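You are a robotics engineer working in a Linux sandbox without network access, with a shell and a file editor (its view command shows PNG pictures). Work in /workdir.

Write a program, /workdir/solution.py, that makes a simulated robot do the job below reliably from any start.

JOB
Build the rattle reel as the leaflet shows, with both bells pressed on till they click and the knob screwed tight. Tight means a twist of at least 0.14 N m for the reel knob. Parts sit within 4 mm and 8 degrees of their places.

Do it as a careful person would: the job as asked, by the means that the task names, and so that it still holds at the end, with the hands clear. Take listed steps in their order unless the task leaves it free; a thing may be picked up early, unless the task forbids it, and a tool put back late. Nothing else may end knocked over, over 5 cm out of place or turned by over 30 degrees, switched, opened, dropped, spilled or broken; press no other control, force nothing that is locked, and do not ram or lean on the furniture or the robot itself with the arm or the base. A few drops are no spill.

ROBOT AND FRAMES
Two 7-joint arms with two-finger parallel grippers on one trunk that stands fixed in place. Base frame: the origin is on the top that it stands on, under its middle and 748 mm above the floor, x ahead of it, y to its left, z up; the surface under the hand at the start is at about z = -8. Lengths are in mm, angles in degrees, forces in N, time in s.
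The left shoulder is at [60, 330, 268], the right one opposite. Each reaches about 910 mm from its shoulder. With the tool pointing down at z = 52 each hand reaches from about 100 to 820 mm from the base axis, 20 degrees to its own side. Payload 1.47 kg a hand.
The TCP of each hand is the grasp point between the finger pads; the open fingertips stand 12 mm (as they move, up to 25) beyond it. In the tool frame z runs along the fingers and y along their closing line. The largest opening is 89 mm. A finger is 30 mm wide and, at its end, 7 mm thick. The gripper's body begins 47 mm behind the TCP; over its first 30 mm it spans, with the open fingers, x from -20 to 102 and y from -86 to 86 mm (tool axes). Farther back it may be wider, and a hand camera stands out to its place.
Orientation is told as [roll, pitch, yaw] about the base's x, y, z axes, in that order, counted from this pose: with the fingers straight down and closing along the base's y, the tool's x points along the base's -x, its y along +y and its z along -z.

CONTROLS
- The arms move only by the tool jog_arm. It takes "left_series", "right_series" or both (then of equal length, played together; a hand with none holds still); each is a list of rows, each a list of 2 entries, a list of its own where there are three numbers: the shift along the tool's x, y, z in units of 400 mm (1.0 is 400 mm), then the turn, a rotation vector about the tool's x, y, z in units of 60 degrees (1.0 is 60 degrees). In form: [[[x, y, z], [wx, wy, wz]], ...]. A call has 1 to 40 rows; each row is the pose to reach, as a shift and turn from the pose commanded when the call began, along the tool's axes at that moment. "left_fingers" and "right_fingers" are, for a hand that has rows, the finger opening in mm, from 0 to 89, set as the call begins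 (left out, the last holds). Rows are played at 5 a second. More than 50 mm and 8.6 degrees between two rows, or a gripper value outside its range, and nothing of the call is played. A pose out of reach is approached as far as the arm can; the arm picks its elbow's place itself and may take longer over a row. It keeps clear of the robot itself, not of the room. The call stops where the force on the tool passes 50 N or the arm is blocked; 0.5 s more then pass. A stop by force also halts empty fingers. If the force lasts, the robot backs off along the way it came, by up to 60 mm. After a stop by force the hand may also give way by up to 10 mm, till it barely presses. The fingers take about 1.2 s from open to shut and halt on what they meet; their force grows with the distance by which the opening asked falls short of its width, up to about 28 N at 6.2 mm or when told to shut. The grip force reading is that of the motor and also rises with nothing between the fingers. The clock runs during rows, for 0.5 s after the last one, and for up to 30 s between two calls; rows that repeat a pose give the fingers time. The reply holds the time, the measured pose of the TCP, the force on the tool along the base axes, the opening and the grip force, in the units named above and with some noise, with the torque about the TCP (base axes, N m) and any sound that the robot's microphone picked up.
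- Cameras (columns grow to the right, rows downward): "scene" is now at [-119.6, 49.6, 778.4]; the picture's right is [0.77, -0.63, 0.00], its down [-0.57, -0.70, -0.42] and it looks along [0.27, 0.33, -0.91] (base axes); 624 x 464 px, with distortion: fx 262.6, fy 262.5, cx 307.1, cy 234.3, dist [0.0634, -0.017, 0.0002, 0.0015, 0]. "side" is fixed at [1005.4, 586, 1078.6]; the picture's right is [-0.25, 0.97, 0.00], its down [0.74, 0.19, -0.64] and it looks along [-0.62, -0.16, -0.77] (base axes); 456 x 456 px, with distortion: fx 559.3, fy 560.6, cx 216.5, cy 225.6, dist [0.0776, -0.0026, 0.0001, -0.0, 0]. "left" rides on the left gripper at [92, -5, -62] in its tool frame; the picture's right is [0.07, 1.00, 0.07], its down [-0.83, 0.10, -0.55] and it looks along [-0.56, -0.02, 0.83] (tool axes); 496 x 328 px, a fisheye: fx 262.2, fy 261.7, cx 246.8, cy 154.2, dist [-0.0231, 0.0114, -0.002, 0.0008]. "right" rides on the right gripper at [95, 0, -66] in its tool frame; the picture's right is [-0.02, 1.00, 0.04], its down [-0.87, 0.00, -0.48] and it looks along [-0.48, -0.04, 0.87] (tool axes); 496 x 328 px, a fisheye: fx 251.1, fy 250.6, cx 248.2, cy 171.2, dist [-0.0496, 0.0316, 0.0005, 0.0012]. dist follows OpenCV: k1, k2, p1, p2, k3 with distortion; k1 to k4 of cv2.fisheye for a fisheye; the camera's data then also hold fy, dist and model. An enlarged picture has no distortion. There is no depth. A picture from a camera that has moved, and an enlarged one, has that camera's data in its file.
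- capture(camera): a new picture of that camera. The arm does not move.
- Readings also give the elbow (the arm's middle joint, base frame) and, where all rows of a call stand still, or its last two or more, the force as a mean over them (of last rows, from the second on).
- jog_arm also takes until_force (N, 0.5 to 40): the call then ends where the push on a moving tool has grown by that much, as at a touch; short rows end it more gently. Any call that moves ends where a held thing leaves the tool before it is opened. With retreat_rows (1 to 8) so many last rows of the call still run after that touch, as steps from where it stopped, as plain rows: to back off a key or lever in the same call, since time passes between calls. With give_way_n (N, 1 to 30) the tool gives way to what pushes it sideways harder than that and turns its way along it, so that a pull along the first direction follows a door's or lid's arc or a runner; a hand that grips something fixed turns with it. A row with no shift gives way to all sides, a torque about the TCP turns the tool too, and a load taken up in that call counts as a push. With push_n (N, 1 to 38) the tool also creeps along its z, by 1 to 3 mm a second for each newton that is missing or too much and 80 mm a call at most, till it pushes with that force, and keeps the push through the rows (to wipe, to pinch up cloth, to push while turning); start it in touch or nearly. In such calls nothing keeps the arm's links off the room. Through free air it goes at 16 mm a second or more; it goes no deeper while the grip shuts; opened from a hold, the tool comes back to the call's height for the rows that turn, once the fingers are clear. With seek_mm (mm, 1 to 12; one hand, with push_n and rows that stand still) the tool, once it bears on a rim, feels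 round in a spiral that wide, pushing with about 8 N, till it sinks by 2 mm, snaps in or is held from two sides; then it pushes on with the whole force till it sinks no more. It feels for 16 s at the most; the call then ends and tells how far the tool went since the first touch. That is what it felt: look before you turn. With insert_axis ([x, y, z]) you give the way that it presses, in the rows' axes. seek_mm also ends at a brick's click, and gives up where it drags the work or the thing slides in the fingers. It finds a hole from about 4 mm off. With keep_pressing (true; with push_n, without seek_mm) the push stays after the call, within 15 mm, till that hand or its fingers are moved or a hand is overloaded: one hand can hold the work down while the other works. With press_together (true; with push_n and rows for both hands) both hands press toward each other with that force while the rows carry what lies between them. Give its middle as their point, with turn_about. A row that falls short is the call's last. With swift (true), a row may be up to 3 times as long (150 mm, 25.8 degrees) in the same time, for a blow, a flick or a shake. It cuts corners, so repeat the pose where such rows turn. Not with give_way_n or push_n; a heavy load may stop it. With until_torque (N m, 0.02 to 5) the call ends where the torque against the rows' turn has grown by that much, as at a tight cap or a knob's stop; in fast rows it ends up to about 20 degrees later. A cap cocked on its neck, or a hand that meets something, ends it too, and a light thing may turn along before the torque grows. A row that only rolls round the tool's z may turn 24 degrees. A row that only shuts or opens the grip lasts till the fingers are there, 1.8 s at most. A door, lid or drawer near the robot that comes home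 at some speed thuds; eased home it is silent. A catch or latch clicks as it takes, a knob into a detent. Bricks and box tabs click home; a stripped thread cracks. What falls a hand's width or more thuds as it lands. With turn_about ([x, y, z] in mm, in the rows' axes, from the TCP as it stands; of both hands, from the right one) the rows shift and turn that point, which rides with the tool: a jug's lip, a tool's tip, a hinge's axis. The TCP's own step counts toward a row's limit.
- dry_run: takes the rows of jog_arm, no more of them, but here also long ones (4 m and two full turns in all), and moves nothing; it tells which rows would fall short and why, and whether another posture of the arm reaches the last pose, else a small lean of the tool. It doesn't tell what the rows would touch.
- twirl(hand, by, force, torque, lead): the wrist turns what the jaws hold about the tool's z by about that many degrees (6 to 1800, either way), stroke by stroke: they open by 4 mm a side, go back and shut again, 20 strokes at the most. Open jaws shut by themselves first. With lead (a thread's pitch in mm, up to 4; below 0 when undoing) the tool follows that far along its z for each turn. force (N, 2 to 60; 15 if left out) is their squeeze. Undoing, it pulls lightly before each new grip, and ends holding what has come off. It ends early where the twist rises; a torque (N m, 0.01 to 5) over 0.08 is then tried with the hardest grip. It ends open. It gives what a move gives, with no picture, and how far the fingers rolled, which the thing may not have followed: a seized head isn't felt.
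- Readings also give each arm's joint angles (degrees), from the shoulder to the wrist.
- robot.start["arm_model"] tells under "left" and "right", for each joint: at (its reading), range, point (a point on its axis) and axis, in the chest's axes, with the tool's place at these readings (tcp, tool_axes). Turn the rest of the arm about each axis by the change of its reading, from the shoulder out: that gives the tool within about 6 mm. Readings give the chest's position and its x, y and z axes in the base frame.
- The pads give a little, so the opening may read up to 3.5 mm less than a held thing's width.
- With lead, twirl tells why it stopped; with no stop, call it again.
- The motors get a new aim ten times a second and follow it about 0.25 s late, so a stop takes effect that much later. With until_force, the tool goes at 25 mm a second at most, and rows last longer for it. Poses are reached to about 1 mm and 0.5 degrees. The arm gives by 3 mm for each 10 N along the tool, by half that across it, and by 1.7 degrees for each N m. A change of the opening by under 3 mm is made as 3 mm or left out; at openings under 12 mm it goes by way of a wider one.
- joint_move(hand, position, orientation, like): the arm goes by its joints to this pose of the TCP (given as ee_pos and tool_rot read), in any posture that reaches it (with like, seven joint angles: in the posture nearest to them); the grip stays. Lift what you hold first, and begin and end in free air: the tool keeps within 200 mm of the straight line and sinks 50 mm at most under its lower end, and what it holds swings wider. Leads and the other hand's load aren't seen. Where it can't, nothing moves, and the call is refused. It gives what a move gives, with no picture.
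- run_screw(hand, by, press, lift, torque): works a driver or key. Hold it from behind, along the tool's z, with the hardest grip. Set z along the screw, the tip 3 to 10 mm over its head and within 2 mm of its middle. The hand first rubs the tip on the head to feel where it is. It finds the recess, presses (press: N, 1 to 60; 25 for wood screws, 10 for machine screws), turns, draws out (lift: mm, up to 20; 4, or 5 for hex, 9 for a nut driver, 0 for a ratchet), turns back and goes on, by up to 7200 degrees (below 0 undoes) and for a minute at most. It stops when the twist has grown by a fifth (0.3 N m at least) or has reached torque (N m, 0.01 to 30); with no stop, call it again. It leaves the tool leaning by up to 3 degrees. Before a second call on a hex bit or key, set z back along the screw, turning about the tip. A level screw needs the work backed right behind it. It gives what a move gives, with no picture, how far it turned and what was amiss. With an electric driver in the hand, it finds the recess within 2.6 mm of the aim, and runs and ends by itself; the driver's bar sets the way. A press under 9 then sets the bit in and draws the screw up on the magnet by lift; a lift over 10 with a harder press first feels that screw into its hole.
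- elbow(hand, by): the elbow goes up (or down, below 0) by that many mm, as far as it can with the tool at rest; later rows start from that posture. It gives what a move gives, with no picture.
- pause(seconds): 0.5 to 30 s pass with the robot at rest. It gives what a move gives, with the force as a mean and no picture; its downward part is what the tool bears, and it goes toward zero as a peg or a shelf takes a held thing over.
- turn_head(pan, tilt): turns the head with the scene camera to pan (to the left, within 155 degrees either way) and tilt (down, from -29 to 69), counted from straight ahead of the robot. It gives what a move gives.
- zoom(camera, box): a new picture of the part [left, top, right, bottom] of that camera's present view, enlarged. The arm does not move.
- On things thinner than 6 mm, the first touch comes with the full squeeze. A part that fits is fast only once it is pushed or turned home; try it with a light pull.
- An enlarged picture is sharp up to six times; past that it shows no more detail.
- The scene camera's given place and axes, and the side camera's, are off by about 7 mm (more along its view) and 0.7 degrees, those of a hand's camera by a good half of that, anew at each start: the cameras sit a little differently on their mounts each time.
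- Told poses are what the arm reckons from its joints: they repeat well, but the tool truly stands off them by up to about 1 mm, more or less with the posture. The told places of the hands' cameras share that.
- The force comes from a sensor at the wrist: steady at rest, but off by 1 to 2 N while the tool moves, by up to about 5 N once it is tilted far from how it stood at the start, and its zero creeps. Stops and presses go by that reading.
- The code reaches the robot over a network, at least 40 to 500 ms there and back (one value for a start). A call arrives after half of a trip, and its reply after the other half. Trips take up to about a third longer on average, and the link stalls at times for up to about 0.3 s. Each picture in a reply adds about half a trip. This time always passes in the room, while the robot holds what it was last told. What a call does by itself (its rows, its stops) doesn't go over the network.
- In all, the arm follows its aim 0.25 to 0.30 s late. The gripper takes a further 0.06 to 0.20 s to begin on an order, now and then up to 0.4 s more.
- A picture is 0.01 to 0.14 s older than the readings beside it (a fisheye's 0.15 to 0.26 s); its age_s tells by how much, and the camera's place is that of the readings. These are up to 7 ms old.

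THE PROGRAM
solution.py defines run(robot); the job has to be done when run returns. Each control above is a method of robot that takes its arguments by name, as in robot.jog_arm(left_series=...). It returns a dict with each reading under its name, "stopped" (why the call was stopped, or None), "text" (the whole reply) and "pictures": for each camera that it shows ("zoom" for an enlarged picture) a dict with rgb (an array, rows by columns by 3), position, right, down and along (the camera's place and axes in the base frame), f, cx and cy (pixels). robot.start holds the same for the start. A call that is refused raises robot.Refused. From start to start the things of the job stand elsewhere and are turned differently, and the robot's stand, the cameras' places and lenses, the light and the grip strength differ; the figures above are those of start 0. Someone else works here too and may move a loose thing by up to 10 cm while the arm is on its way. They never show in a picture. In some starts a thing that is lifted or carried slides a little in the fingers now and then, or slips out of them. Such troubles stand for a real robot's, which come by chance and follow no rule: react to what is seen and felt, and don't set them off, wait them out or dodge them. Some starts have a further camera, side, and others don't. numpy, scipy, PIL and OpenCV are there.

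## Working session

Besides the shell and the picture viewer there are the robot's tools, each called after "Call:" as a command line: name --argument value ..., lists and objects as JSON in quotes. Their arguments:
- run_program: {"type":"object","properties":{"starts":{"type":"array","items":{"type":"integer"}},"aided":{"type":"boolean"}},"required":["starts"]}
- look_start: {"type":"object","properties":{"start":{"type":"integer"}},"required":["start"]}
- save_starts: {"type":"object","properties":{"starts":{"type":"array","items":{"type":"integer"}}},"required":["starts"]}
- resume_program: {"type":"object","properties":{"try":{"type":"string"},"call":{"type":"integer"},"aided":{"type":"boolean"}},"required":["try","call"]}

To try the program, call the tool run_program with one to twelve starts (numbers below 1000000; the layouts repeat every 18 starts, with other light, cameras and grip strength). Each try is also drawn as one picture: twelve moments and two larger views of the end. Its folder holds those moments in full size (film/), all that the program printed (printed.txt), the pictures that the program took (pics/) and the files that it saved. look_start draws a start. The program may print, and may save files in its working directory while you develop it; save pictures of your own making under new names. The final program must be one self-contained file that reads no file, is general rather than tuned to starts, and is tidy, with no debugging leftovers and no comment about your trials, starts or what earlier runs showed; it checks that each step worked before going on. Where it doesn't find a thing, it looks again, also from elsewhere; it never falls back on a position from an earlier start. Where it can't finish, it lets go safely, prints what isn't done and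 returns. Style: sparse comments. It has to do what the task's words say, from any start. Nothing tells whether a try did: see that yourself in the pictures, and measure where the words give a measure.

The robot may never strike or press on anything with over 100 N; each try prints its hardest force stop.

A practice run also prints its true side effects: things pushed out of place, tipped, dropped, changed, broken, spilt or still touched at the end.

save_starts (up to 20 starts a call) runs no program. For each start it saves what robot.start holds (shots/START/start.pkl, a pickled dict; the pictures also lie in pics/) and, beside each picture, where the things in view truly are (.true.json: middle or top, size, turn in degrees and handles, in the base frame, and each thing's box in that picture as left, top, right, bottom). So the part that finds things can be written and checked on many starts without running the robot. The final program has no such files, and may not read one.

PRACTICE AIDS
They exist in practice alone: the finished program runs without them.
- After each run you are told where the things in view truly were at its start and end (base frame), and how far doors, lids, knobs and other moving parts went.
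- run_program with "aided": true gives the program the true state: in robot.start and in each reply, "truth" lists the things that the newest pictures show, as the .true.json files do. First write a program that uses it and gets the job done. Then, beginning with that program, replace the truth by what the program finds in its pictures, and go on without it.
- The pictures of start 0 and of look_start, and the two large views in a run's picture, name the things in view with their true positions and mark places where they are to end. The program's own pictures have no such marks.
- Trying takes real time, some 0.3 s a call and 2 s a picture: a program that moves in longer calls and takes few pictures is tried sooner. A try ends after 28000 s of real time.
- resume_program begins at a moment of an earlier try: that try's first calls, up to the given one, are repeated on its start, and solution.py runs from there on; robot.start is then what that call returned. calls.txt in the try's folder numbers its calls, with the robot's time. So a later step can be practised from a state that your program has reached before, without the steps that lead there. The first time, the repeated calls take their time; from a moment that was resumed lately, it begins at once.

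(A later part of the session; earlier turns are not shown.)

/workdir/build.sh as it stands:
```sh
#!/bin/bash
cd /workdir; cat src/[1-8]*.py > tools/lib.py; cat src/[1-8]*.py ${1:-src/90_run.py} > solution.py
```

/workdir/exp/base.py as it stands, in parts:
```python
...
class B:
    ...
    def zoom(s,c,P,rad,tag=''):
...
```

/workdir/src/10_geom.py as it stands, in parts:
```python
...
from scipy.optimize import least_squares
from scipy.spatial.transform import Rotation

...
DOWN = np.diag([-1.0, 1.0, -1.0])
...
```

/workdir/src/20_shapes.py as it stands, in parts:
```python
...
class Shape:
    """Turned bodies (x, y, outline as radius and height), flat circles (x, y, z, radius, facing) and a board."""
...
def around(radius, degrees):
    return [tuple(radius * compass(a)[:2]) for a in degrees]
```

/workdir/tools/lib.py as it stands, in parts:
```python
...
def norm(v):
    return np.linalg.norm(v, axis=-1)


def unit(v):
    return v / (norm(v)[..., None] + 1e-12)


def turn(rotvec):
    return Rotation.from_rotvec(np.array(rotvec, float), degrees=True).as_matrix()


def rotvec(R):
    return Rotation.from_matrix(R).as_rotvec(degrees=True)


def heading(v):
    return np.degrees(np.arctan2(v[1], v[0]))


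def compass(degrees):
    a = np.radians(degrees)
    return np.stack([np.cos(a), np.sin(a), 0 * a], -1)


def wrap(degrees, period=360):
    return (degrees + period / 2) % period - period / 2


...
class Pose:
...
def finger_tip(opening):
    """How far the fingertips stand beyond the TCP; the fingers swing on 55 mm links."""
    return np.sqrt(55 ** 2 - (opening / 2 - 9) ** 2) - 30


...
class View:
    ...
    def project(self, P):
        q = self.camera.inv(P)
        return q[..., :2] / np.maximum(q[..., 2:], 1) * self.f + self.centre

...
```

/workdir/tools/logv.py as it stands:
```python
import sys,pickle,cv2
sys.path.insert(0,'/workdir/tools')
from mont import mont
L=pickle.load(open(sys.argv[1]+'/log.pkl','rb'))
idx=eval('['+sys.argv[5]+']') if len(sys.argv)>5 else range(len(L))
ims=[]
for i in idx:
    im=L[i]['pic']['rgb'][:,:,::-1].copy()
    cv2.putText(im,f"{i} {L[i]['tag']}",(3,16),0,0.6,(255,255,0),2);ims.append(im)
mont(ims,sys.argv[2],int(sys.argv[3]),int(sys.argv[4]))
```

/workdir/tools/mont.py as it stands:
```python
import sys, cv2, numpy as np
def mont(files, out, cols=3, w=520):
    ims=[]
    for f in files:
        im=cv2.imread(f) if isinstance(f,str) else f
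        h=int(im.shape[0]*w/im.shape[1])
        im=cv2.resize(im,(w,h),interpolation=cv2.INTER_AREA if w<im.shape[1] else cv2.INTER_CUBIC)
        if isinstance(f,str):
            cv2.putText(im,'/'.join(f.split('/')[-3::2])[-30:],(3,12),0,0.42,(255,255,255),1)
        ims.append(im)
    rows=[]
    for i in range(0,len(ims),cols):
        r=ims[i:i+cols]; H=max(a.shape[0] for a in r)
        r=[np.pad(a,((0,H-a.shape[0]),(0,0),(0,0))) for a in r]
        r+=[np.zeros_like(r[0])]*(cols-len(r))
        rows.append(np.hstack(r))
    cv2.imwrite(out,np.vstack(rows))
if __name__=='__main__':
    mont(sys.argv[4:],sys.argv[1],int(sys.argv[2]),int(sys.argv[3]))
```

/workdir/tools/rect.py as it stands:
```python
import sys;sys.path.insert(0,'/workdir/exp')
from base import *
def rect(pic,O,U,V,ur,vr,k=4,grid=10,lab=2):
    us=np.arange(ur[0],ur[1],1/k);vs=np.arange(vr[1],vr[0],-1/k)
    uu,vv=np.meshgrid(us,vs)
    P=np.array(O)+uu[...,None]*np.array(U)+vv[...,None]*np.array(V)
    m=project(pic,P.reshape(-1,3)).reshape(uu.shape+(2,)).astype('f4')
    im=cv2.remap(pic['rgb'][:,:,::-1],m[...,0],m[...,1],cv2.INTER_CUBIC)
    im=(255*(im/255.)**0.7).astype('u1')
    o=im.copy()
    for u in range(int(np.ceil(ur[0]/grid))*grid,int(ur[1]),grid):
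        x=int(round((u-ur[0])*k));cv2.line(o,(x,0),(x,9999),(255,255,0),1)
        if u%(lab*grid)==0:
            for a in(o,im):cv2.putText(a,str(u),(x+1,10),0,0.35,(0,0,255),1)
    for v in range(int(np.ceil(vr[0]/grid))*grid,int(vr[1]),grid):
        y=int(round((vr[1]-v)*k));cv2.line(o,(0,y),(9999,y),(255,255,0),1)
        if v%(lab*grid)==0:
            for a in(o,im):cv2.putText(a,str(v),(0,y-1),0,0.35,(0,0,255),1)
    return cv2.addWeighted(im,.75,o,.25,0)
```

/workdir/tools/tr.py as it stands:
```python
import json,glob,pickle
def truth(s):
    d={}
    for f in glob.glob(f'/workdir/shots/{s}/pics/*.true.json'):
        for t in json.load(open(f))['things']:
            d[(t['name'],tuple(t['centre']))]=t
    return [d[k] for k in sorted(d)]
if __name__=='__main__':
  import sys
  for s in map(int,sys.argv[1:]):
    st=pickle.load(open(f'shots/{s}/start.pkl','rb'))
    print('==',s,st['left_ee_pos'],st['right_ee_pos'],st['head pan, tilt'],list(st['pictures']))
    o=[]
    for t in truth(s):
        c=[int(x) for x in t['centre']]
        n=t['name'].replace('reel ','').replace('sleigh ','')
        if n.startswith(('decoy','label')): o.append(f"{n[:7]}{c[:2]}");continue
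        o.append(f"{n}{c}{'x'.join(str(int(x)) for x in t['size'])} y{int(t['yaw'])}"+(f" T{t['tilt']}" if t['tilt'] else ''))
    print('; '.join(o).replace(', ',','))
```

View /workdir/tmp/a.png

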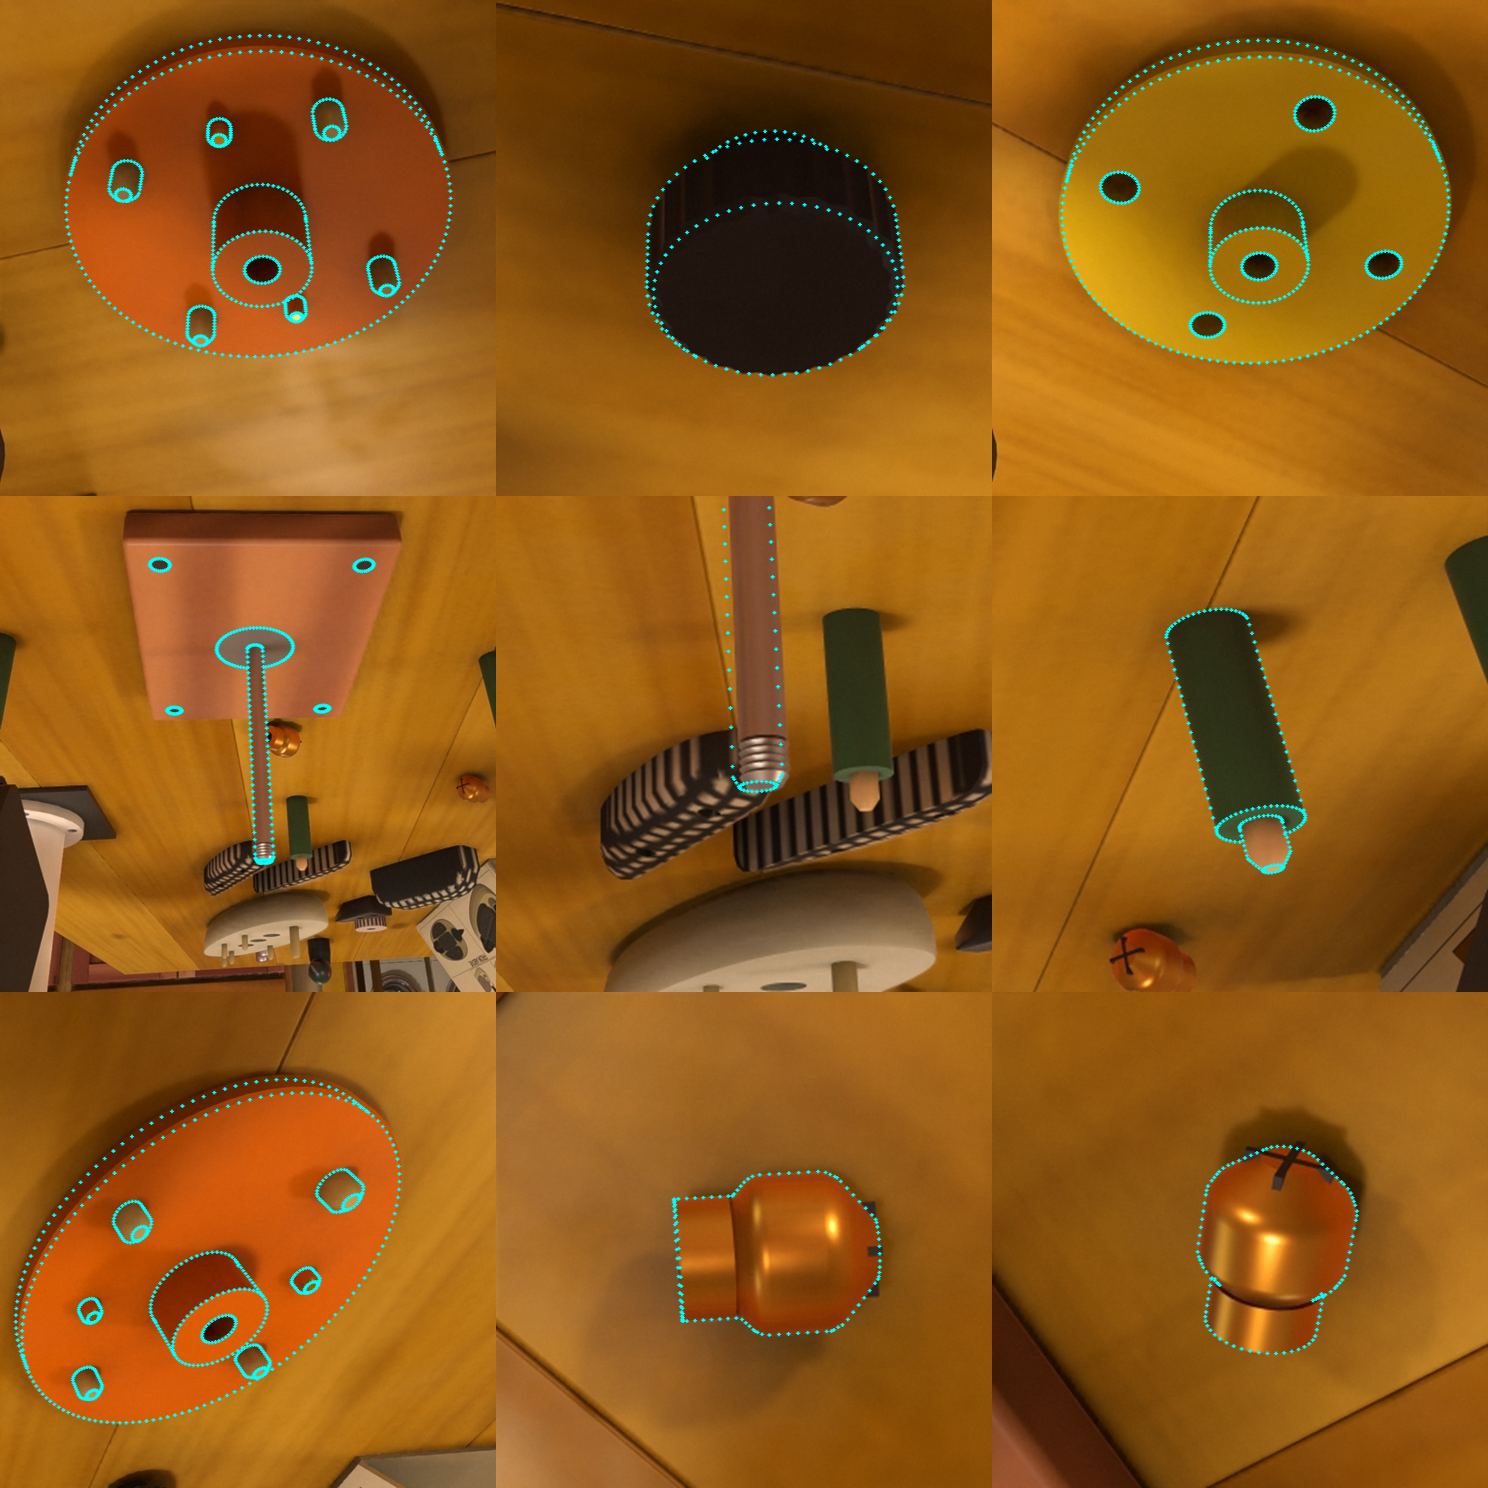

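```bash
cd /workdir; cat >> src/20_shapes.py <<'E'
PEGS, STUDS = around(40, (0, 90, 180, 270)), around(33.3, (45, 225))
DISC = [(53, 0), (54, 1), (54, 9), (53.2, 9.6), (13, 10)]
SCREWS = [(x, y, 18, 4.3, 1) for x in (-70, 70) for y in (-45, 45)]

PLATE = Shape('wall plate', [(0, 0, [(4, 18), (4, 124.6), (3, 126.3)])], SCREWS + [(0, 0, 18, 20, 1)],
              board=(84.6, 59.6, 17.2), period=180)
SPACER = Shape('spacer', [(0, 0, [(13, 0), (13, 14)])], [(0, 0, 14, 4.6, 1), (0, 0, 0, 4.6, -1)])
PEGGED = Shape('pegged disc', [(0, 0, DISC + [(13, 30)])]
               + [(x, y, [(4, 10), (4, 17.2), (2, 20)]) for x, y in PEGS]
               + [(x, y, [(3, 10), (3, 14.2), (1.8, 15.9)]) for x, y in STUDS],
               [(0, 0, 30, 4.6, 1), (0, 0, 0, 4.6, -1)], period=180)
BELL = Shape('bell', [(0, 0, [(8, 0), (8, 7.8), (9.9, 9.7), (10.5, 10.9), (10.5, 20), (9.6, 21.8), (4.1, 26.6)])],
             [(0, 0, 0, 3.5, -1)])
RUNG = Shape('rung', [(0, 0, [(9.5, 0), (9.5, 50), (4.6, 50), (4.6, 57.1), (2.1, 60.6)])], [(0, 0, 0, 4.6, -1)])
COVER = Shape('cover disc', [(0, 0, DISC + [(13, 26)])],
              [(0, 0, 26, 4.6, 1), (0, 0, 0, 4.6, -1)] + [(x, y, z, 5.2, s) for x, y in PEGS for z, s in ((10, 1), (0, -1))],
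              period=90)
KNOB = Shape('knob', [(0, 0, [(10, 0), (10, 9), (16.1, 9), (16.1, 19), (15.3, 20)])])

KIT = {PLATE: 1, SPACER: 1, PEGGED: 1, BELL: 2, RUNG: 4, COVER: 1, KNOB: 1}
SEAT = {SPACER: 18, PEGGED: 32, BELL: 42, RUNG: 42, COVER: 92, KNOB: 118}


E
cat > src/50_arm.py <<'E'
# ---------------------------------------------------------------- the arms

# Balls that fill an upright arm: joints before it, place from the shoulder, radius.
ARM_BALLS = np.array(
    [(0, 0, 0, z, 50) for z in (-235, -180, -120)]
    + [(1, 0, -12, -60, 52), (1, 0, -25, 0, 54), (2, 0, 60, 0, 52), (2, 0, 65, 65, 48), (2, 0, 40, 120, 52),
       (2, 0, 0, 170, 48), (3, 15, 0, 230, 50), (3, 52, -20, 293, 52), (4, 52, 55, 293, 48), (4, 20, 60, 340, 45),
       (4, -20, 35, 385, 48), (4, -25, 0, 430, 45), (5, -25, 0, 485, 42), (5, -25, 20, 535, 45),
       (5, -25, 55, 585, 40), (5, -25, 55, 635, 44), (6, -25, -15, 635, 48), (6, -65, 0, 640, 44),
       (6, -101, 0, 630, 46), (6, -101, 0, 680, 44), (7, -101, 0, 720, 46)], float)


def gripper_balls(opening):
    """Balls (x, y, z, radius) that fill the gripper and its camera, in the tool's frame."""
    tip, y = finger_tip(opening), opening / 2
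    knuckle = np.array([0, 55 + 0.28 * opening, -40 - 0.28 * opening, 9])
    half = [(x, y + 3.5, tip - d, 3.5) for x in np.linspace(-12.5, 12.5, 5) for d in (3.5, 10, 18, 27, 36)]
    half += [(x, y + 9, tip - d, 4.5) for x in (-5, 5) for d in (14, 23, 32)]
    half += [(x, *(a * np.array([y + 11, tip - 46]) + (1 - a) * np.array([26, -50])), 9) for x in (-8, 8) for a in (1, 0.5)]
    half += [a * knuckle + (1 - a) * np.array([0, y + 16, tip - 50, 9]) for a in (0.33, 0.66, 1)]
    half += [(x, side, -55, 8) for x in (-17, 0, 17) for side in (5, 15, 30, 45)]
    half += [(0, 27, -75, 28), (0, 22, -105, 32), (0, 12, -135, 38), (0, 0, -75, 28)]
    half += [(x, 11, z, 8) for x in (-51, -38) for z in (-88, -102, -116)]
    half += [(93, 4, -81, 19), (68, 0, -101, 9), (50, 0, -113, 9)]
    half = np.array(half, float)
    return np.vstack([half, half * [1, -1, 1, 1]])


class Kinematics:
    def __init__(self, model, chest):
        self.axes, self.points = unit(np.array(model['axis']) @ chest.R.T), chest(model['point'])
        self.low, self.high = np.array(model['range']).T
        R, t = (a[0] for a in self.links(-np.array([model['at']])))
        self.tool = Pose(t[7], R[7]) @ chest @ Pose(model['tcp'], turn(rotvec(np.array(model['tool_axes']).T)))
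        self.axes = np.einsum('jab,jb->ja', R[:7], self.axes)
        self.points = np.einsum('jab,jb->ja', R[:7], self.points) + t[:7]
        self.shoulder = self.points[0]

    def links(self, q):
        """For each row of joint angles, how each link has moved from the upright arm."""
        R, t = np.tile(np.eye(3), (len(q), 8, 1, 1)), np.zeros((len(q), 8, 3))
        for j, (axis, point) in enumerate(zip(self.axes, self.points)):
            K, a = np.cross(np.eye(3), axis), np.radians(q[:, j])[:, None, None]
            R[:, j + 1] = R[:, j] @ (np.eye(3) + np.sin(a) * K + (1 - np.cos(a)) * (K @ K))
            t[:, j + 1] = t[:, j] + (R[:, j] - R[:, j + 1]) @ point
        return R, t

    def pose(self, q):
        R, t = self.links(np.array([q], float))
        return Pose(t[0, 7], R[0, 7]) @ self.tool

    def balls(self, q, tool_balls):
        R, t = self.links(q)
        link = np.r_[ARM_BALLS[:, 0], [7] * len(tool_balls)].astype(int)
        upright = np.vstack([ARM_BALLS[:, 1:4] + self.shoulder, self.tool(tool_balls[:, :3])])
        return np.einsum('nkab,kb->nka', R[:, link], upright) + t[:, link], np.r_[ARM_BALLS[:, 4], tool_balls[:, 3]]

    def facing(self, bearing, lean=-15, bend=125):
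        """The plain elbow-up posture toward a bearing, tool down."""
        return np.array([bearing * self.axes[0, 2], lean, 0, bend, 0, 180 - lean - bend, 0])

    def margin(self, q):
        return np.minimum(q - self.low, self.high - q)

    def solve(self, poses, seeds):
        """Joint angles near each seed for its pose, and whether they reach it."""
        p, aim = np.array([a.p for a in poses]), np.array([a.R for a in poses])
        q = np.array(seeds, float)
        low, high = self.low + 2, self.high - 2
        for step in range(28):
            R, t = self.links(q)
            tcp = R[:, 7] @ self.tool.p + t[:, 7]
            have = R[:, 7] @ self.tool.R
            M = have.transpose(0, 2, 1) @ aim
            roll = np.degrees(np.arctan2(M[:, 1, 0] - M[:, 0, 1], M[:, 0, 0] + M[:, 1, 1]))
            error = np.hstack([(p - tcp) / 300, np.cross(have[:, :, 2], aim[:, :, 2])])
            if step == 27 or abs(error).max() < 3e-4:
                break
            axes = np.einsum('njab,jb->nja', R[:, :6], self.axes[:6])
            points = np.einsum('njab,jb->nja', R[:, :6], self.points[:6]) + t[:, :6]
            z = have[:, None, :, 2]
            J = np.concatenate([np.cross(axes, tcp[:, None] - points) / 300, axes - (axes * z).sum(2, keepdims=True) * z], 2)
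            for _ in range(2):
                dq = np.degrees(np.linalg.solve(J @ J.transpose(0, 2, 1) + 2e-3 * np.eye(6), J @ error[..., None]))[..., 0]
                J = J * ~((q[:, :6] <= low[:6]) & (dq < 0) | (q[:, :6] >= high[:6]) & (dq > 0))[..., None]
            q[:, :6] = np.clip(q[:, :6] + dq / np.maximum(1, abs(dq).max(1, keepdims=True) / 25), low[:6], high[:6])
        q[:, 6] = wrap(q[:, 6] + roll * (self.axes[6] @ self.tool.axis))
        return q, (norm(error) < 4e-3) & (M[:, 2, 2] > 0) & (self.margin(q)[:, 6] > 2)


E
./build.sh 2>/dev/null; cat > tools/dev.py <<'E'
import sys,pickle;sys.path.insert(0,'/workdir/tools');sys.path.insert(0,'/workdir/exp')
from lib import *
from mont import mont
from base import project
from tr import truth
np.set_printoptions(precision=2,suppress=True,linewidth=200)
def start(s):return pickle.load(open(f'/workdir/shots/{s}/start.pkl','rb'))
def kin(st,h):return Kinematics(st['arm_model'][h],Pose(st['chest position'],np.array(st['chest axes']).T))
E
python - <<'E'
import sys;sys.path.insert(0,'/workdir/tools')
from dev import *
ims=[]
for s,c in((2,'scene'),(7,'scene'),(11,'scene'),(17,'scene'),(10,'side'),(1,'side')):
    st=start(s);p=st['pictures'][c];im=p['rgb'][:,:,::-1].copy()
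    for h in('left','right'):
        k=kin(st,h);C,r=k.balls(np.array([st[h+'_joint angles']]),gripper_balls(89))
        for i,(a,b) in enumerate(zip(C[0],r)):
            v=unit(a-p['position']);u=unit(np.cross(v,Z));w=np.cross(u,v);cs=compass(np.arange(0,360,20))
            if v@p['along']>.3 and b>8:cv2.polylines(im,[np.int32(project(p,a+b*(cs[:,:1]*u+cs[:,1:2]*w)))],True,[(255,0,0),(0,150,0),(0,0,255)][int(ARM_BALLS[i,0])%3] if i<len(ARM_BALLS) else (255,255,0),1)
    ims.append(im)
mont(ims,'tmp/a.png',3,624)
import time;t=time.time()
Q=np.random.uniform(k.low,k.high,(200,7))*.3+k.facing(0)*.8;P=[k.pose(q) for q in Q];t=time.time();q,ok=k.solve(P,[k.facing(heading(a.p-k.shoulder)) for a in P]);print(ok.mean(),time.time()-t,max(norm(rotvec(k.pose(a).R@b.R.T)) for a,b,o in zip(q,P,ok) if o))
E
```

```text
1.0 0.008311748504638672 0.00010245439894994306
```

View /workdir/tmp/a.png

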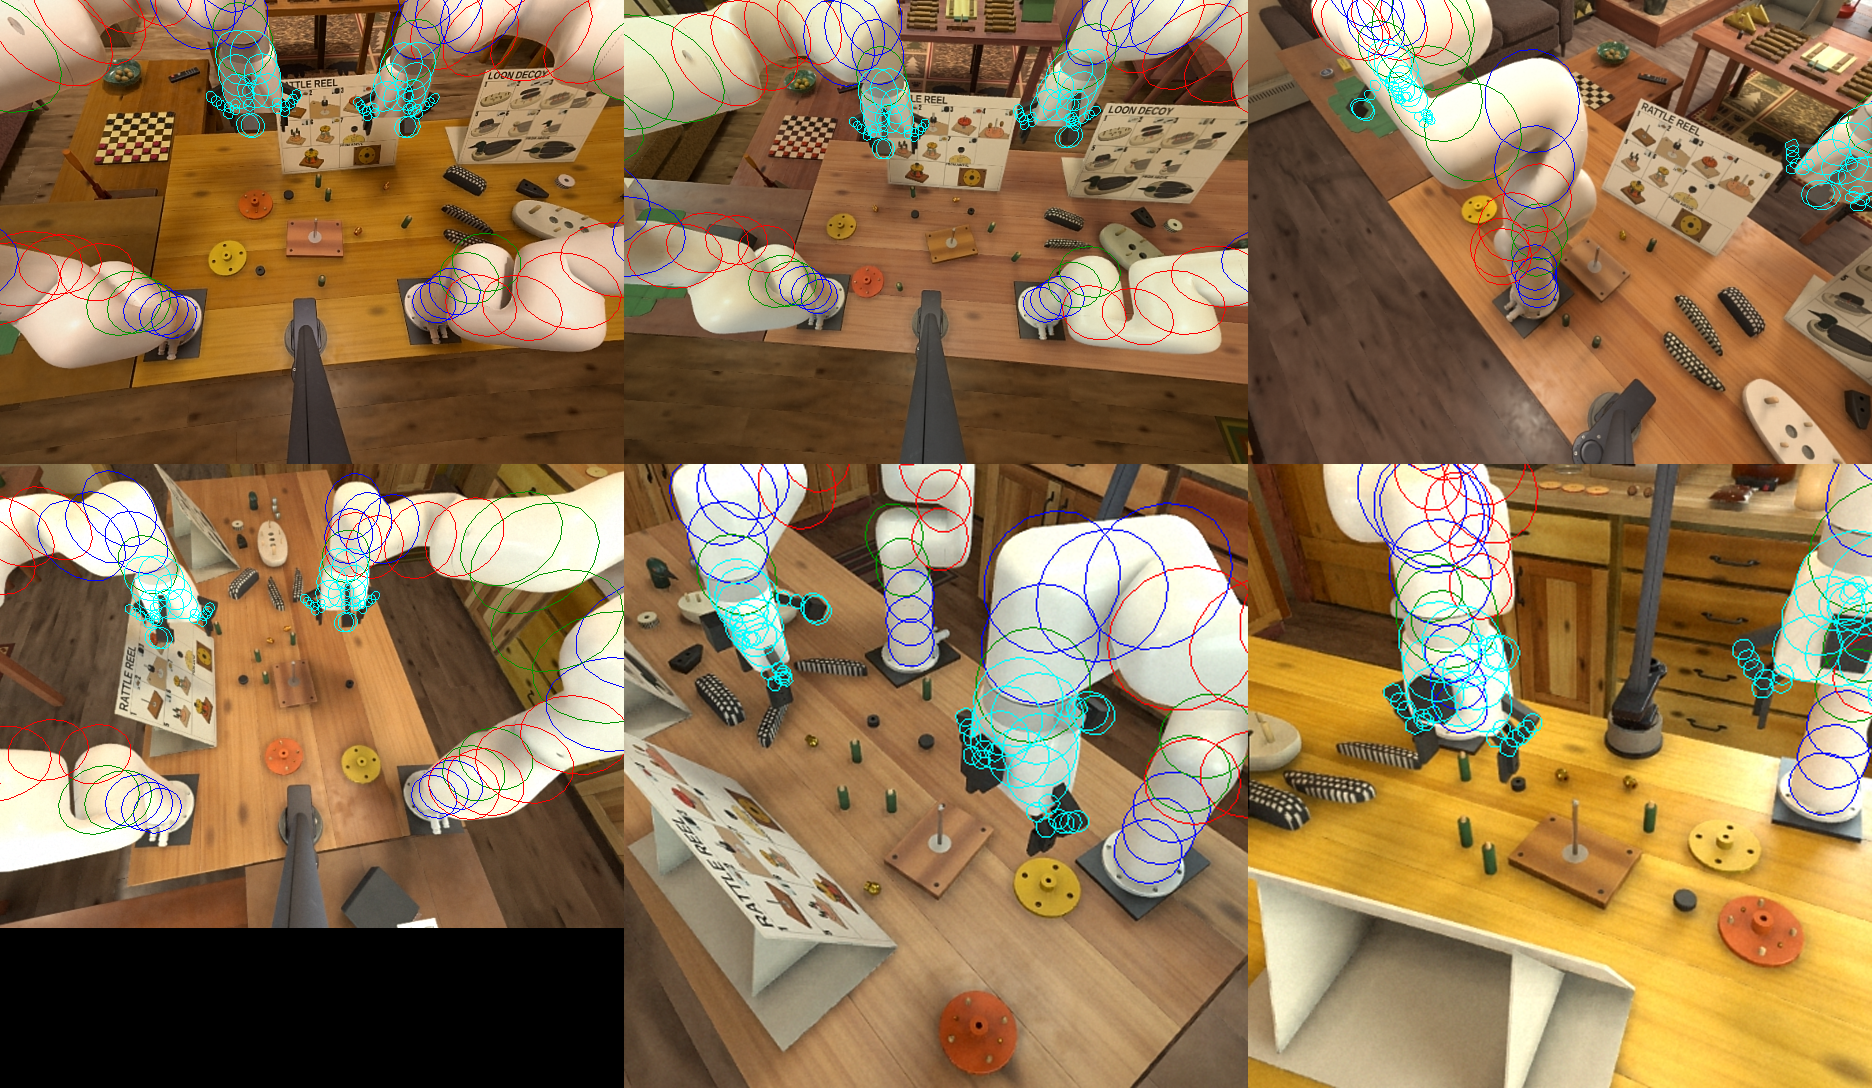

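```bash
cd /workdir; python - <<'E'
import re
s=open('src/50_arm.py').read()
a=s.index('# Balls that fill an upright');b=s.index('def gripper_balls')
s=s[:a]+'''# Balls that fill the upright right arm (the left is its mirror image): link, place from the shoulder, radius.
ARM_BALLS = np.array(
    [(0, 0, 0, -235, 50), (0, 0, 0, -180, 50), (0, 0, 0, -120, 50), (1, 0, 0, -60, 52), (1, 0, -5, 0, 56),
     (2, 0, 90, 0, 54), (2, 0, 92, 60, 50), (2, 0, 80, 112, 52), (2, 0, 20, 115, 54), (2, 0, 0, 170, 48),
     (3, 18, 0, 235, 50), (3, 52, 5, 293, 54), (4, 52, -70, 293, 48), (4, 20, -72, 335, 46),
     (4, -20, -50, 370, 48), (4, -25, 0, 385, 48), (4, -25, 0, 435, 45), (5, -25, 0, 485, 44), (5, -25, 10, 535, 46),
     (5, -25, 50, 585, 40), (5, -25, 55, 635, 42), (6, -25, -5, 635, 48), (6, -65, 0, 640, 44),
     (6, -101, 0, 630, 46), (6, -101, 0, 680, 44), (7, -101, 0, 720, 46)], float)


'''+s[b:]
s=s.replace("ARM_BALLS[:, 1:4] + self.shoulder","ARM_BALLS[:, 1:4] * [1, self.axes[0, 2], 1] + self.shoulder")
open('src/50_arm.py','w').write(s)
E
./build.sh 2>/dev/null; python - <<'E'
import sys;sys.path.insert(0,'/workdir/tools')
from dev import *
ims=[]
for s,c in((2,'scene'),(9,'scene'),(17,'scene'),(0,'side'),(16,'side'),(15,'side')):
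    st=start(s);p=st['pictures'][c];im=p['rgb'][:,:,::-1].copy()
    for h in('left','right'):
        k=kin(st,h);C,r=k.balls(np.array([st[h+'_joint angles']]),gripper_balls(89))
        for i,(a,b) in enumerate(zip(C[0,:len(ARM_BALLS)],r)):
            v=unit(a-p['position']);u=unit(np.cross(v,Z));w=np.cross(u,v);cs=compass(np.arange(0,360,20))
            if v@p['along']>.3 and b>8:cv2.polylines(im,[np.int32(project(p,a+b*(cs[:,:1]*u+cs[:,1:2]*w)))],True,[(255,0,0),(0,150,0),(0,0,255)][int(ARM_BALLS[i,0])%3],1)
    ims.append(im)
L=pickle.load(open('runs/003_start2/log.pkl','rb'))
from rect import rect
ims.append(rect(L[14]['pic'],[0,0,0],unit(np.array([-255,780,0.])),Z,(-150,150),(-50,250),k=1.7,grid=20))
ims.append(rect(L[12]['pic'],[0,0,0],X,Z,(-150,150),(-50,250),k=1.7,grid=20))
ims.append(rect(start(5)['pictures']['side'],[0,0,0],X,Z,(-150,150),(-50,250),k=1.7,grid=20))
mont(ims,'tmp/a.png',3,500)
E
```

```text
(no output)
```

View /workdir/tmp/a.png

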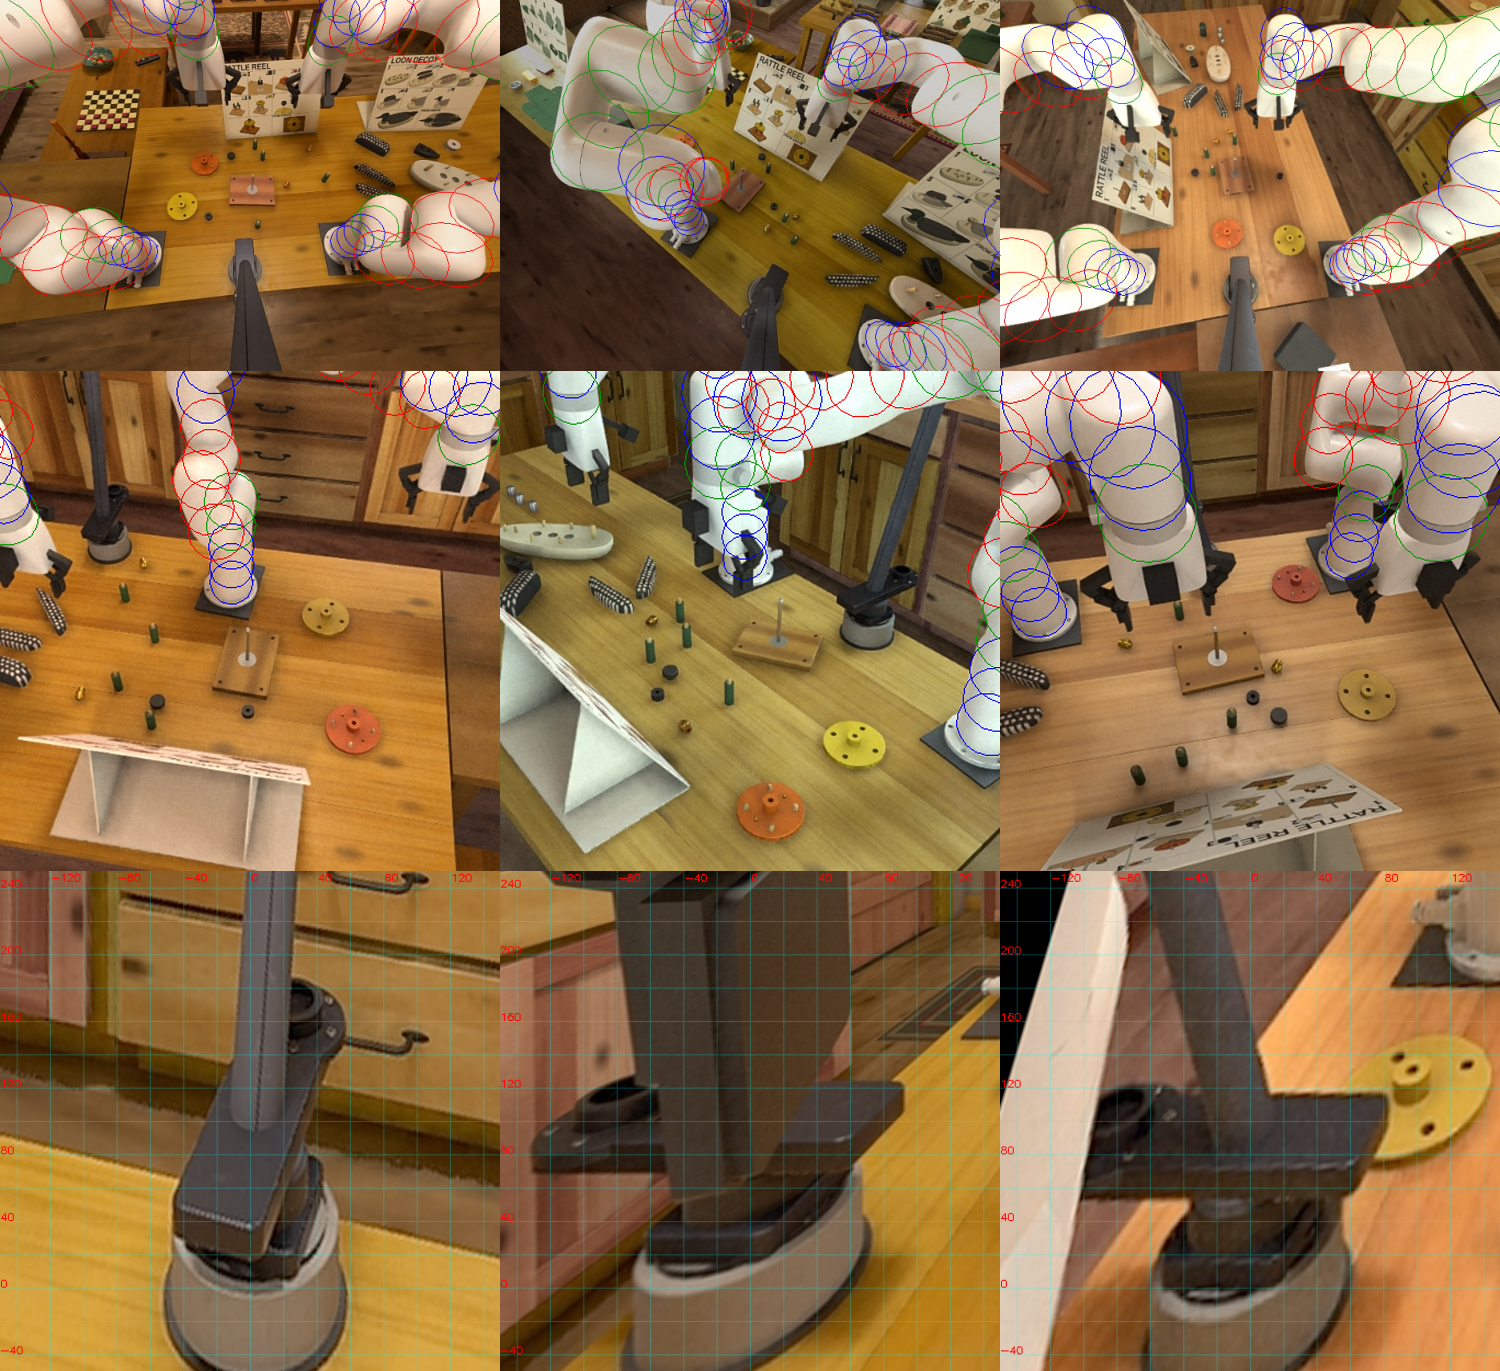

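```bash
cd /workdir; sed -i 's/^from scipy.spatial.transform/from scipy.spatial import cKDTree\nfrom scipy.spatial.transform/' src/10_geom.py
cat > exp/survey.py <<'E'
import pickle,time
def fish(pic,P):
    A=np.array([pic['right'],pic['down'],pic['along']]);q=(np.atleast_2d(P)-pic['position'])@A.T
    x=q[:,:2]/q[:,2:];r=norm(x)[:,None]+1e-12;t=np.arctan(r);k=pic['dist']
    return x/r*t*(1+k[0]*t**2+k[1]*t**4+k[2]*t**6+k[3]*t**8)*pic['f']+[pic['cx'],pic['cy']]
def run(robot):
    st=dict(robot.start);log=[]
    def rec(z,c,tag):log.append(dict(pic=dict(z),cam=c,tag=tag,st={k:v for k,v in st.items() if k!='pictures'}))
    K={h:Kinematics(st['arm_model'][h],Pose(st['chest position'],np.array(st['chest axes']).T)) for h in('left','right')}
    st.update(robot.jog_arm(**{h+'_series':[[[0,0,-(400-st[h+'_ee_pos'][2])/400*k/5],[0,0,0]] for k in range(1,6)] for h in K}))
    def jm(h,q):
        P=K[h].pose(q);t=time.time();t0=st['t'];q0=np.array(st[h+'_joint angles'])
        try:
            r=robot.joint_move(hand=h,position=P.p.tolist(),orientation=Rotation.from_matrix(P.R@DOWN).as_euler('xyz',degrees=True).tolist(),like=q.tolist())
        except robot.Refused as e:
            print('refused',e);return
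        st.update(r);print(h,'dq',abs(q-q0).max().round(),np.round(q-st[h+'_joint angles'],1),np.round(P.p-st[h+'_ee_pos'],1),r['stopped'],round(st['t']-t0,1),round(time.time()-t,1))
    for h,sg in(('left',1),('right',-1)):
        q=K[h].facing(sg*75,-25,115);q[6]=st[h+'_joint angles'][6];jm(h,q)
    p=robot.capture(camera='scene')['pictures']['scene'];rec(p,'scene','full')
    rec(robot.zoom(camera='scene',box=[0,0,624,464])['pictures']['zoom'],'scene','wide')
    f=p['f']
    for a,b in((-.8,.04),(-.04,.8)):
        for c,d in((-.58,.04),(-.04,.58)):
            z=robot.zoom(camera='scene',box=[int(p['cx']+a*f),int(p['cy']+c*f),int(p['cx']+b*f),int(p['cy']+d*f)])['pictures']['zoom'];rec(z,'scene','tile')
    T={}
    for x in robot.start['truth']:T.setdefault(x['name'],[]).append(np.array(x['centre']))
    for P in T['reel wall plate']+T['sleigh bell']:
        h='left' if P[1]>0 else 'right';k=K[h]
        az=heading(P-k.shoulder);rr=np.clip(norm((P-k.shoulder)[:2]),300,520)
        pose=Pose(k.shoulder*[1,1,0]+rr*compass(az)+Z*340,turn(Z*(az+90))@DOWN)+(-60*compass(az+90))
        q,ok=k.solve([pose],[k.facing(az)]);home=np.array(st[h+'_joint angles']);jm(h,q[0])
        rec(robot.zoom(camera=h,box=[128,0,368,240])['pictures']['zoom'],h,'hand');jm(h,home)
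    pickle.dump(log,open('log.pkl','wb'))
E
./build.sh exp/survey.py
```

```text
(no output)
```

Call:
run_program --starts '[0,1,4]' --aided true

```text
start 0: the program ran to its end; ended at 28 s after 18 calls; force stops 0; side effects: none; picture: runs/005_start0/film.png
truly, at the start (base frame, mm): reel wall plate middle [259.0, 419.0, 54.0], turned -178.0 degrees; axle spacer middle [378.0, 450.0, -1.0], turned 127.0 degrees; pegged disc middle [363.0, 659.0, 7.0], turned -179.0 degrees; reel rung middle [453.0, 270.0, 22.0], turned 128.0 degrees; reel rung middle [248.0, 205.0, 22.0], turned -108.0 degrees; reel rung middle [151.0, 99.0, 22.0], turned 101.0 degrees; reel rung middle [385.0, 173.0, 22.0], turned 15.0 degrees; cover disc middle [89.0, 562.0, 5.0], turned -13.0 degrees; sleigh bell middle [424.0, 106.0, 2.0], turned 6.0 degrees; sleigh bell middle [38.0, 103.0, 2.0], turned 34.0 degrees; reel knob middle [404.0, 266.0, 2.0], turned 28.0 degrees; decoy back middle [410.0, -79.0, 16.0], turned -95.0 degrees; decoy wing middle [329.0, -107.0, 4.0], turned -91.0 degrees; decoy wing middle [225.0, -50.0, 4.0], turned -136.0 degrees; label feeder middle [107.0, 1007.0, 27.0], turned -86.0 degrees; reel leaflet middle [585.0, 377.0, 128.0], turned -85.0 degrees
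truly, at the end (base frame, mm): reel wall plate middle [259.0, 419.0, 54.0], turned -178.0 degrees; axle spacer middle [378.0, 450.0, -1.0], turned 127.0 degrees; pegged disc middle [363.0, 659.0, 7.0], turned -179.0 degrees; reel rung middle [453.0, 270.0, 22.0], turned 128.0 degrees; reel rung middle [248.0, 205.0, 22.0], turned -108.0 degrees; reel rung middle [151.0, 99.0, 22.0], turned 101.0 degrees; reel rung middle [385.0, 173.0, 22.0], turned 15.0 degrees; cover disc middle [89.0, 562.0, 5.0], turned -13.0 degrees; sleigh bell middle [424.0, 106.0, 2.0], turned 6.0 degrees; sleigh bell middle [38.0, 103.0, 2.0], turned 34.0 degrees; reel knob middle [404.0, 266.0, 2.0], turned 28.0 degrees
left dq 12.0 [-1.6  0.   1.3  0.   0.6  0.1 -0.2] [ 0.6 -0.8  0.1] None 2.0 1.1
right dq 121.0 [-3.8  0.1  2.7  0.   1.4 -0.1 -1.5] [ 0.5 -0.3 -0.1] None 3.3 2.0
left dq 174.0 [-0.6  0.1  0.5 -0.1  0.2  0.2 -0.4] [ 0.1 -0.  -0. ] None 6.5 3.0
left dq 173.0 [ 0.   0.   0.2  0.  -0.1  0.   0. ] [0.6 0.1 0.1] None 4.5 2.6
left dq 175.0 [ 3.1 -0.  -2.9  0.2 -0.4 -0.2  0.5] [ 0.2  0.2 -0.2] None 4.3 2.6
left dq 175.0 [-2.1  0.2  1.7 -0.1  0.4  0.2 -0.7] [ 0.2 -0.   0.2] None 4.5 2.6
refused it found no way there; nothing moved
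left dq 0.0 [ 0.  -0.1  0.   0.2  0.  -0.2  0. ] [-0.   0.3 -0.3] None 1.3 0.6

start 1: the program ran to its end; ended at 40 s after 18 calls; force stops 0; side effects: none; picture: runs/005_start1/film.png
truly, at the start (base frame, mm): reel wall plate middle [324.0, -1.0, 52.0], turned -101.0 degrees; axle spacer middle [195.0, -151.0, -3.0], turned 117.0 degrees; pegged disc middle [358.0, 270.0, 5.0], turned -174.0 degrees; reel rung middle [345.0, -171.0, 20.0], turned 73.0 degrees; reel rung middle [219.0, 85.0, 20.0], turned -35.0 degrees; reel rung middle [382.0, -112.0, 20.0], turned 34.0 degrees; reel rung middle [204.0, -248.0, 20.0], turned -15.0 degrees; cover disc middle [222.0, 203.0, 3.0], turned 86.0 degrees; sleigh bell middle [129.0, 29.0, 0.0], turned -133.0 degrees; sleigh bell middle [150.0, -88.0, 0.0], turned -127.0 degrees; reel knob middle [351.0, 168.0, 0.0], turned 53.0 degrees; reel leaflet middle [605.0, -82.0, 131.0], turned -88.0 degrees
truly, at the end (base frame, mm): reel wall plate middle [324.0, -1.0, 52.0], turned -101.0 degrees; axle spacer middle [195.0, -151.0, -3.0], turned 117.0 degrees; pegged disc middle [358.0, 270.0, 5.0], turned -174.0 degrees; reel rung middle [345.0, -171.0, 20.0], turned 73.0 degrees; reel rung middle [219.0, 85.0, 20.0], turned -35.0 degrees; reel rung middle [382.0, -112.0, 20.0], turned 34.0 degrees; reel rung middle [204.0, -248.0, 20.0], turned -15.0 degrees; cover disc middle [222.0, 203.0, 3.0], turned 86.0 degrees; sleigh bell middle [129.0, 29.0, 0.0], turned -133.0 degrees; sleigh bell middle [150.0, -88.0, 0.0], turned -127.0 degrees; reel knob middle [351.0, 168.0, 0.0], turned 53.0 degrees; label feeder middle [259.0, 662.0, 28.0], turned -105.0 degrees; decoy hull middle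 [264.0, -679.0, 31.0], turned -93.0 degrees; mailer right inner wall middle [145.0, 823.0, -8.0], turned to -0.0 degrees (shut 90.0, open 0.0); mailer right wall top middle [147.0, 855.0, -8.0], turned to -0.0 degrees (shut 90.0, open 0.0)
truly, parts that move: mailer right inner wall turns from 90 (shut) to 0 (open) degrees: -0 at the start, -0 to -0 on the way, -0 at the end; mailer right wall top turns from 90 (shut) to 0 (open) degrees: -0 at the start, -0 to -0 on the way, -0 at the end
left dq 157.0 [-0.2 -0.1  0.2  0.1  0.   0.   0.2] [-0.  -0.6  0.3] None 4.0 2.6
right dq 101.0 [-4.5  0.   3.3  0.1  1.4 -0.2 -1.6] [-0.  -0.2 -0.1] None 3.0 2.1
right dq 228.0 [ 4.6 -0.1 -4.3  0.2 -0.5 -0.1  0.6] [ 0.   0.  -0.4] None 6.6 3.3
right dq 228.0 [-3.9  0.2  3.   0.   1.1 -0.1 -1.5] [ 0.3  0.1 -0.2] None 5.6 3.2
left dq 157.0 [ 1.7  0.2 -1.2 -0.1 -0.7  0.   0.4] [ 0.1 -0.2  0.1] None 3.9 2.8
left dq 155.0 [ 0.4 -0.1 -0.1  0.1 -0.3  0.   0.5] [ 0.5 -0.2  0.7] None 4.2 2.6
right dq 226.0 [ 3.4 -0.1 -2.6 -0.1 -1.3  0.1  1.2] [ 0.5 -0.1 -0. ] None 5.2 3.3
right dq 225.0 [-3.6  0.1  2.7  0.1  1.1 -0.3 -1.3] [-0.1 -0.5  0.1] None 5.5 3.6

start 4: the program ran to its end; ended at 31 s after 18 calls; force stops 0; side effects: none; picture: runs/005_start4/film.png
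truly, at the start (base frame, mm): reel wall plate middle [246.0, -28.0, 61.0], turned -89.0 degrees; axle spacer middle [4.0, 83.0, 6.0], turned -22.0 degrees; pegged disc middle [152.0, 196.0, 14.0], turned -89.0 degrees; reel rung middle [337.0, -77.0, 29.0], turned 70.0 degrees; reel rung middle [331.0, -122.0, 29.0], turned -54.0 degrees; reel rung middle [346.0, -204.0, 29.0], turned 151.0 degrees; reel rung middle [231.0, -218.0, 29.0], turned 143.0 degrees; cover disc middle [333.0, 330.0, 12.0], turned 67.0 degrees; sleigh bell middle [194.0, -308.0, 9.0], turned -89.0 degrees; sleigh bell middle [141.0, -197.0, 9.0], turned 109.0 degrees; reel knob middle [71.0, -72.0, 9.0], turned 163.0 degrees; decoy back middle [371.0, -522.0, 21.0], turned -84.0 degrees; reel leaflet middle [528.0, -23.0, 137.0], turned -86.0 degrees; decoy wing middle [277.0, -443.0, 11.0], turned -80.0 degrees; decoy leaflet middle [570.0, -701.0, 137.0], turned -86.0 degrees; decoy wing middle [178.0, -426.0, 11.0], turned -90.0 degrees
truly, at the end (base frame, mm): reel wall plate middle [246.0, -28.0, 61.0], turned -89.0 degrees; axle spacer middle [4.0, 83.0, 6.0], turned -22.0 degrees; pegged disc middle [152.0, 196.0, 14.0], turned -89.0 degrees; reel rung middle [337.0, -77.0, 29.0], turned 70.0 degrees; reel rung middle [331.0, -122.0, 29.0], turned -54.0 degrees; reel rung middle [346.0, -204.0, 29.0], turned 151.0 degrees; reel rung middle [231.0, -218.0, 29.0], turned 143.0 degrees; cover disc middle [333.0, 330.0, 12.0], turned 67.0 degrees; sleigh bell middle [194.0, -308.0, 9.0], turned -89.0 degrees; sleigh bell middle [141.0, -197.0, 9.0], turned 109.0 degrees; reel knob middle [71.0, -72.0, 9.0], turned 163.0 degrees; label feeder middle [88.0, 651.0, 34.0], turned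 -64.0 degrees; decoy hull middle [252.0, -721.0, 38.0], turned -86.0 degrees; mailer right inner wall middle [-43.0, 757.0, 0.0], turned to -0.0 degrees (shut 90.0, open 0.0); decoy wing middle [178.0, -426.0, 11.0], turned -90.0 degrees; decoy back middle [371.0, -522.0, 21.0], turned -84.0 degrees
truly, parts that move: mailer right lid wing turns from 90 (shut) to 0 (open) degrees: 0 at the start, 0 to 0 on the way, 0 at the end; mailer right back ear turns from 90 (shut) to 0 (open) degrees: 0 at the start, 0 to 0 on the way, 0 at the end; mailer right inner wall turns from 90 (shut) to 0 (open) degrees: -0 at the start, -0 to -0 on the way, -0 at the end
left dq 111.0 [-1.   0.   0.9  0.   0.2  0.  -0.1] [ 0.5 -0.1 -0.2] None 3.3 2.1
right dq 39.0 [-0.6 -0.2  0.3  0.1  0.1 -0.1 -0.1] [-0.8 -0.1 -0.1] None 2.6 1.6
right dq 129.0 [ 2.8 -0.1 -2.3 -0.  -0.8  0.1  0.7] [-0.4 -0.4 -0.1] None 5.6 2.3
right dq 126.0 [-1.2 -0.1  0.8  0.1  0.4 -0.1 -0.7] [-0.5 -0.1  0.1] None 3.8 2.2
right dq 78.0 [ 1.2 -0.  -0.7  0.  -0.6 -0.   0.6] [-0.2  0.8 -0.3] None 3.3 1.9
right dq 76.0 [-1.  -0.1  0.6  0.1  0.3 -0.2 -0.4] [-0.4 -0.8 -0.3] None 3.6 2.1
right dq 126.0 [ 3.2 -0.2 -2.3  0.  -1.2  0.1  1.4] [-0.3 -0.2 -0.2] None 3.6 2.4
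right dq 123.0 [-0.9 -0.2  0.8  0.2  0.2 -0.1 -0.1] [ 0.   0.4 -0.1] None 3.7 2.3
```

```bash
cd /workdir; ls runs; python tools/logv.py runs/005_start0 tmp/a.png 3 500
```

```text
002_start0
003_start2
004_start2
005_start0
005_start1
005_start4
```

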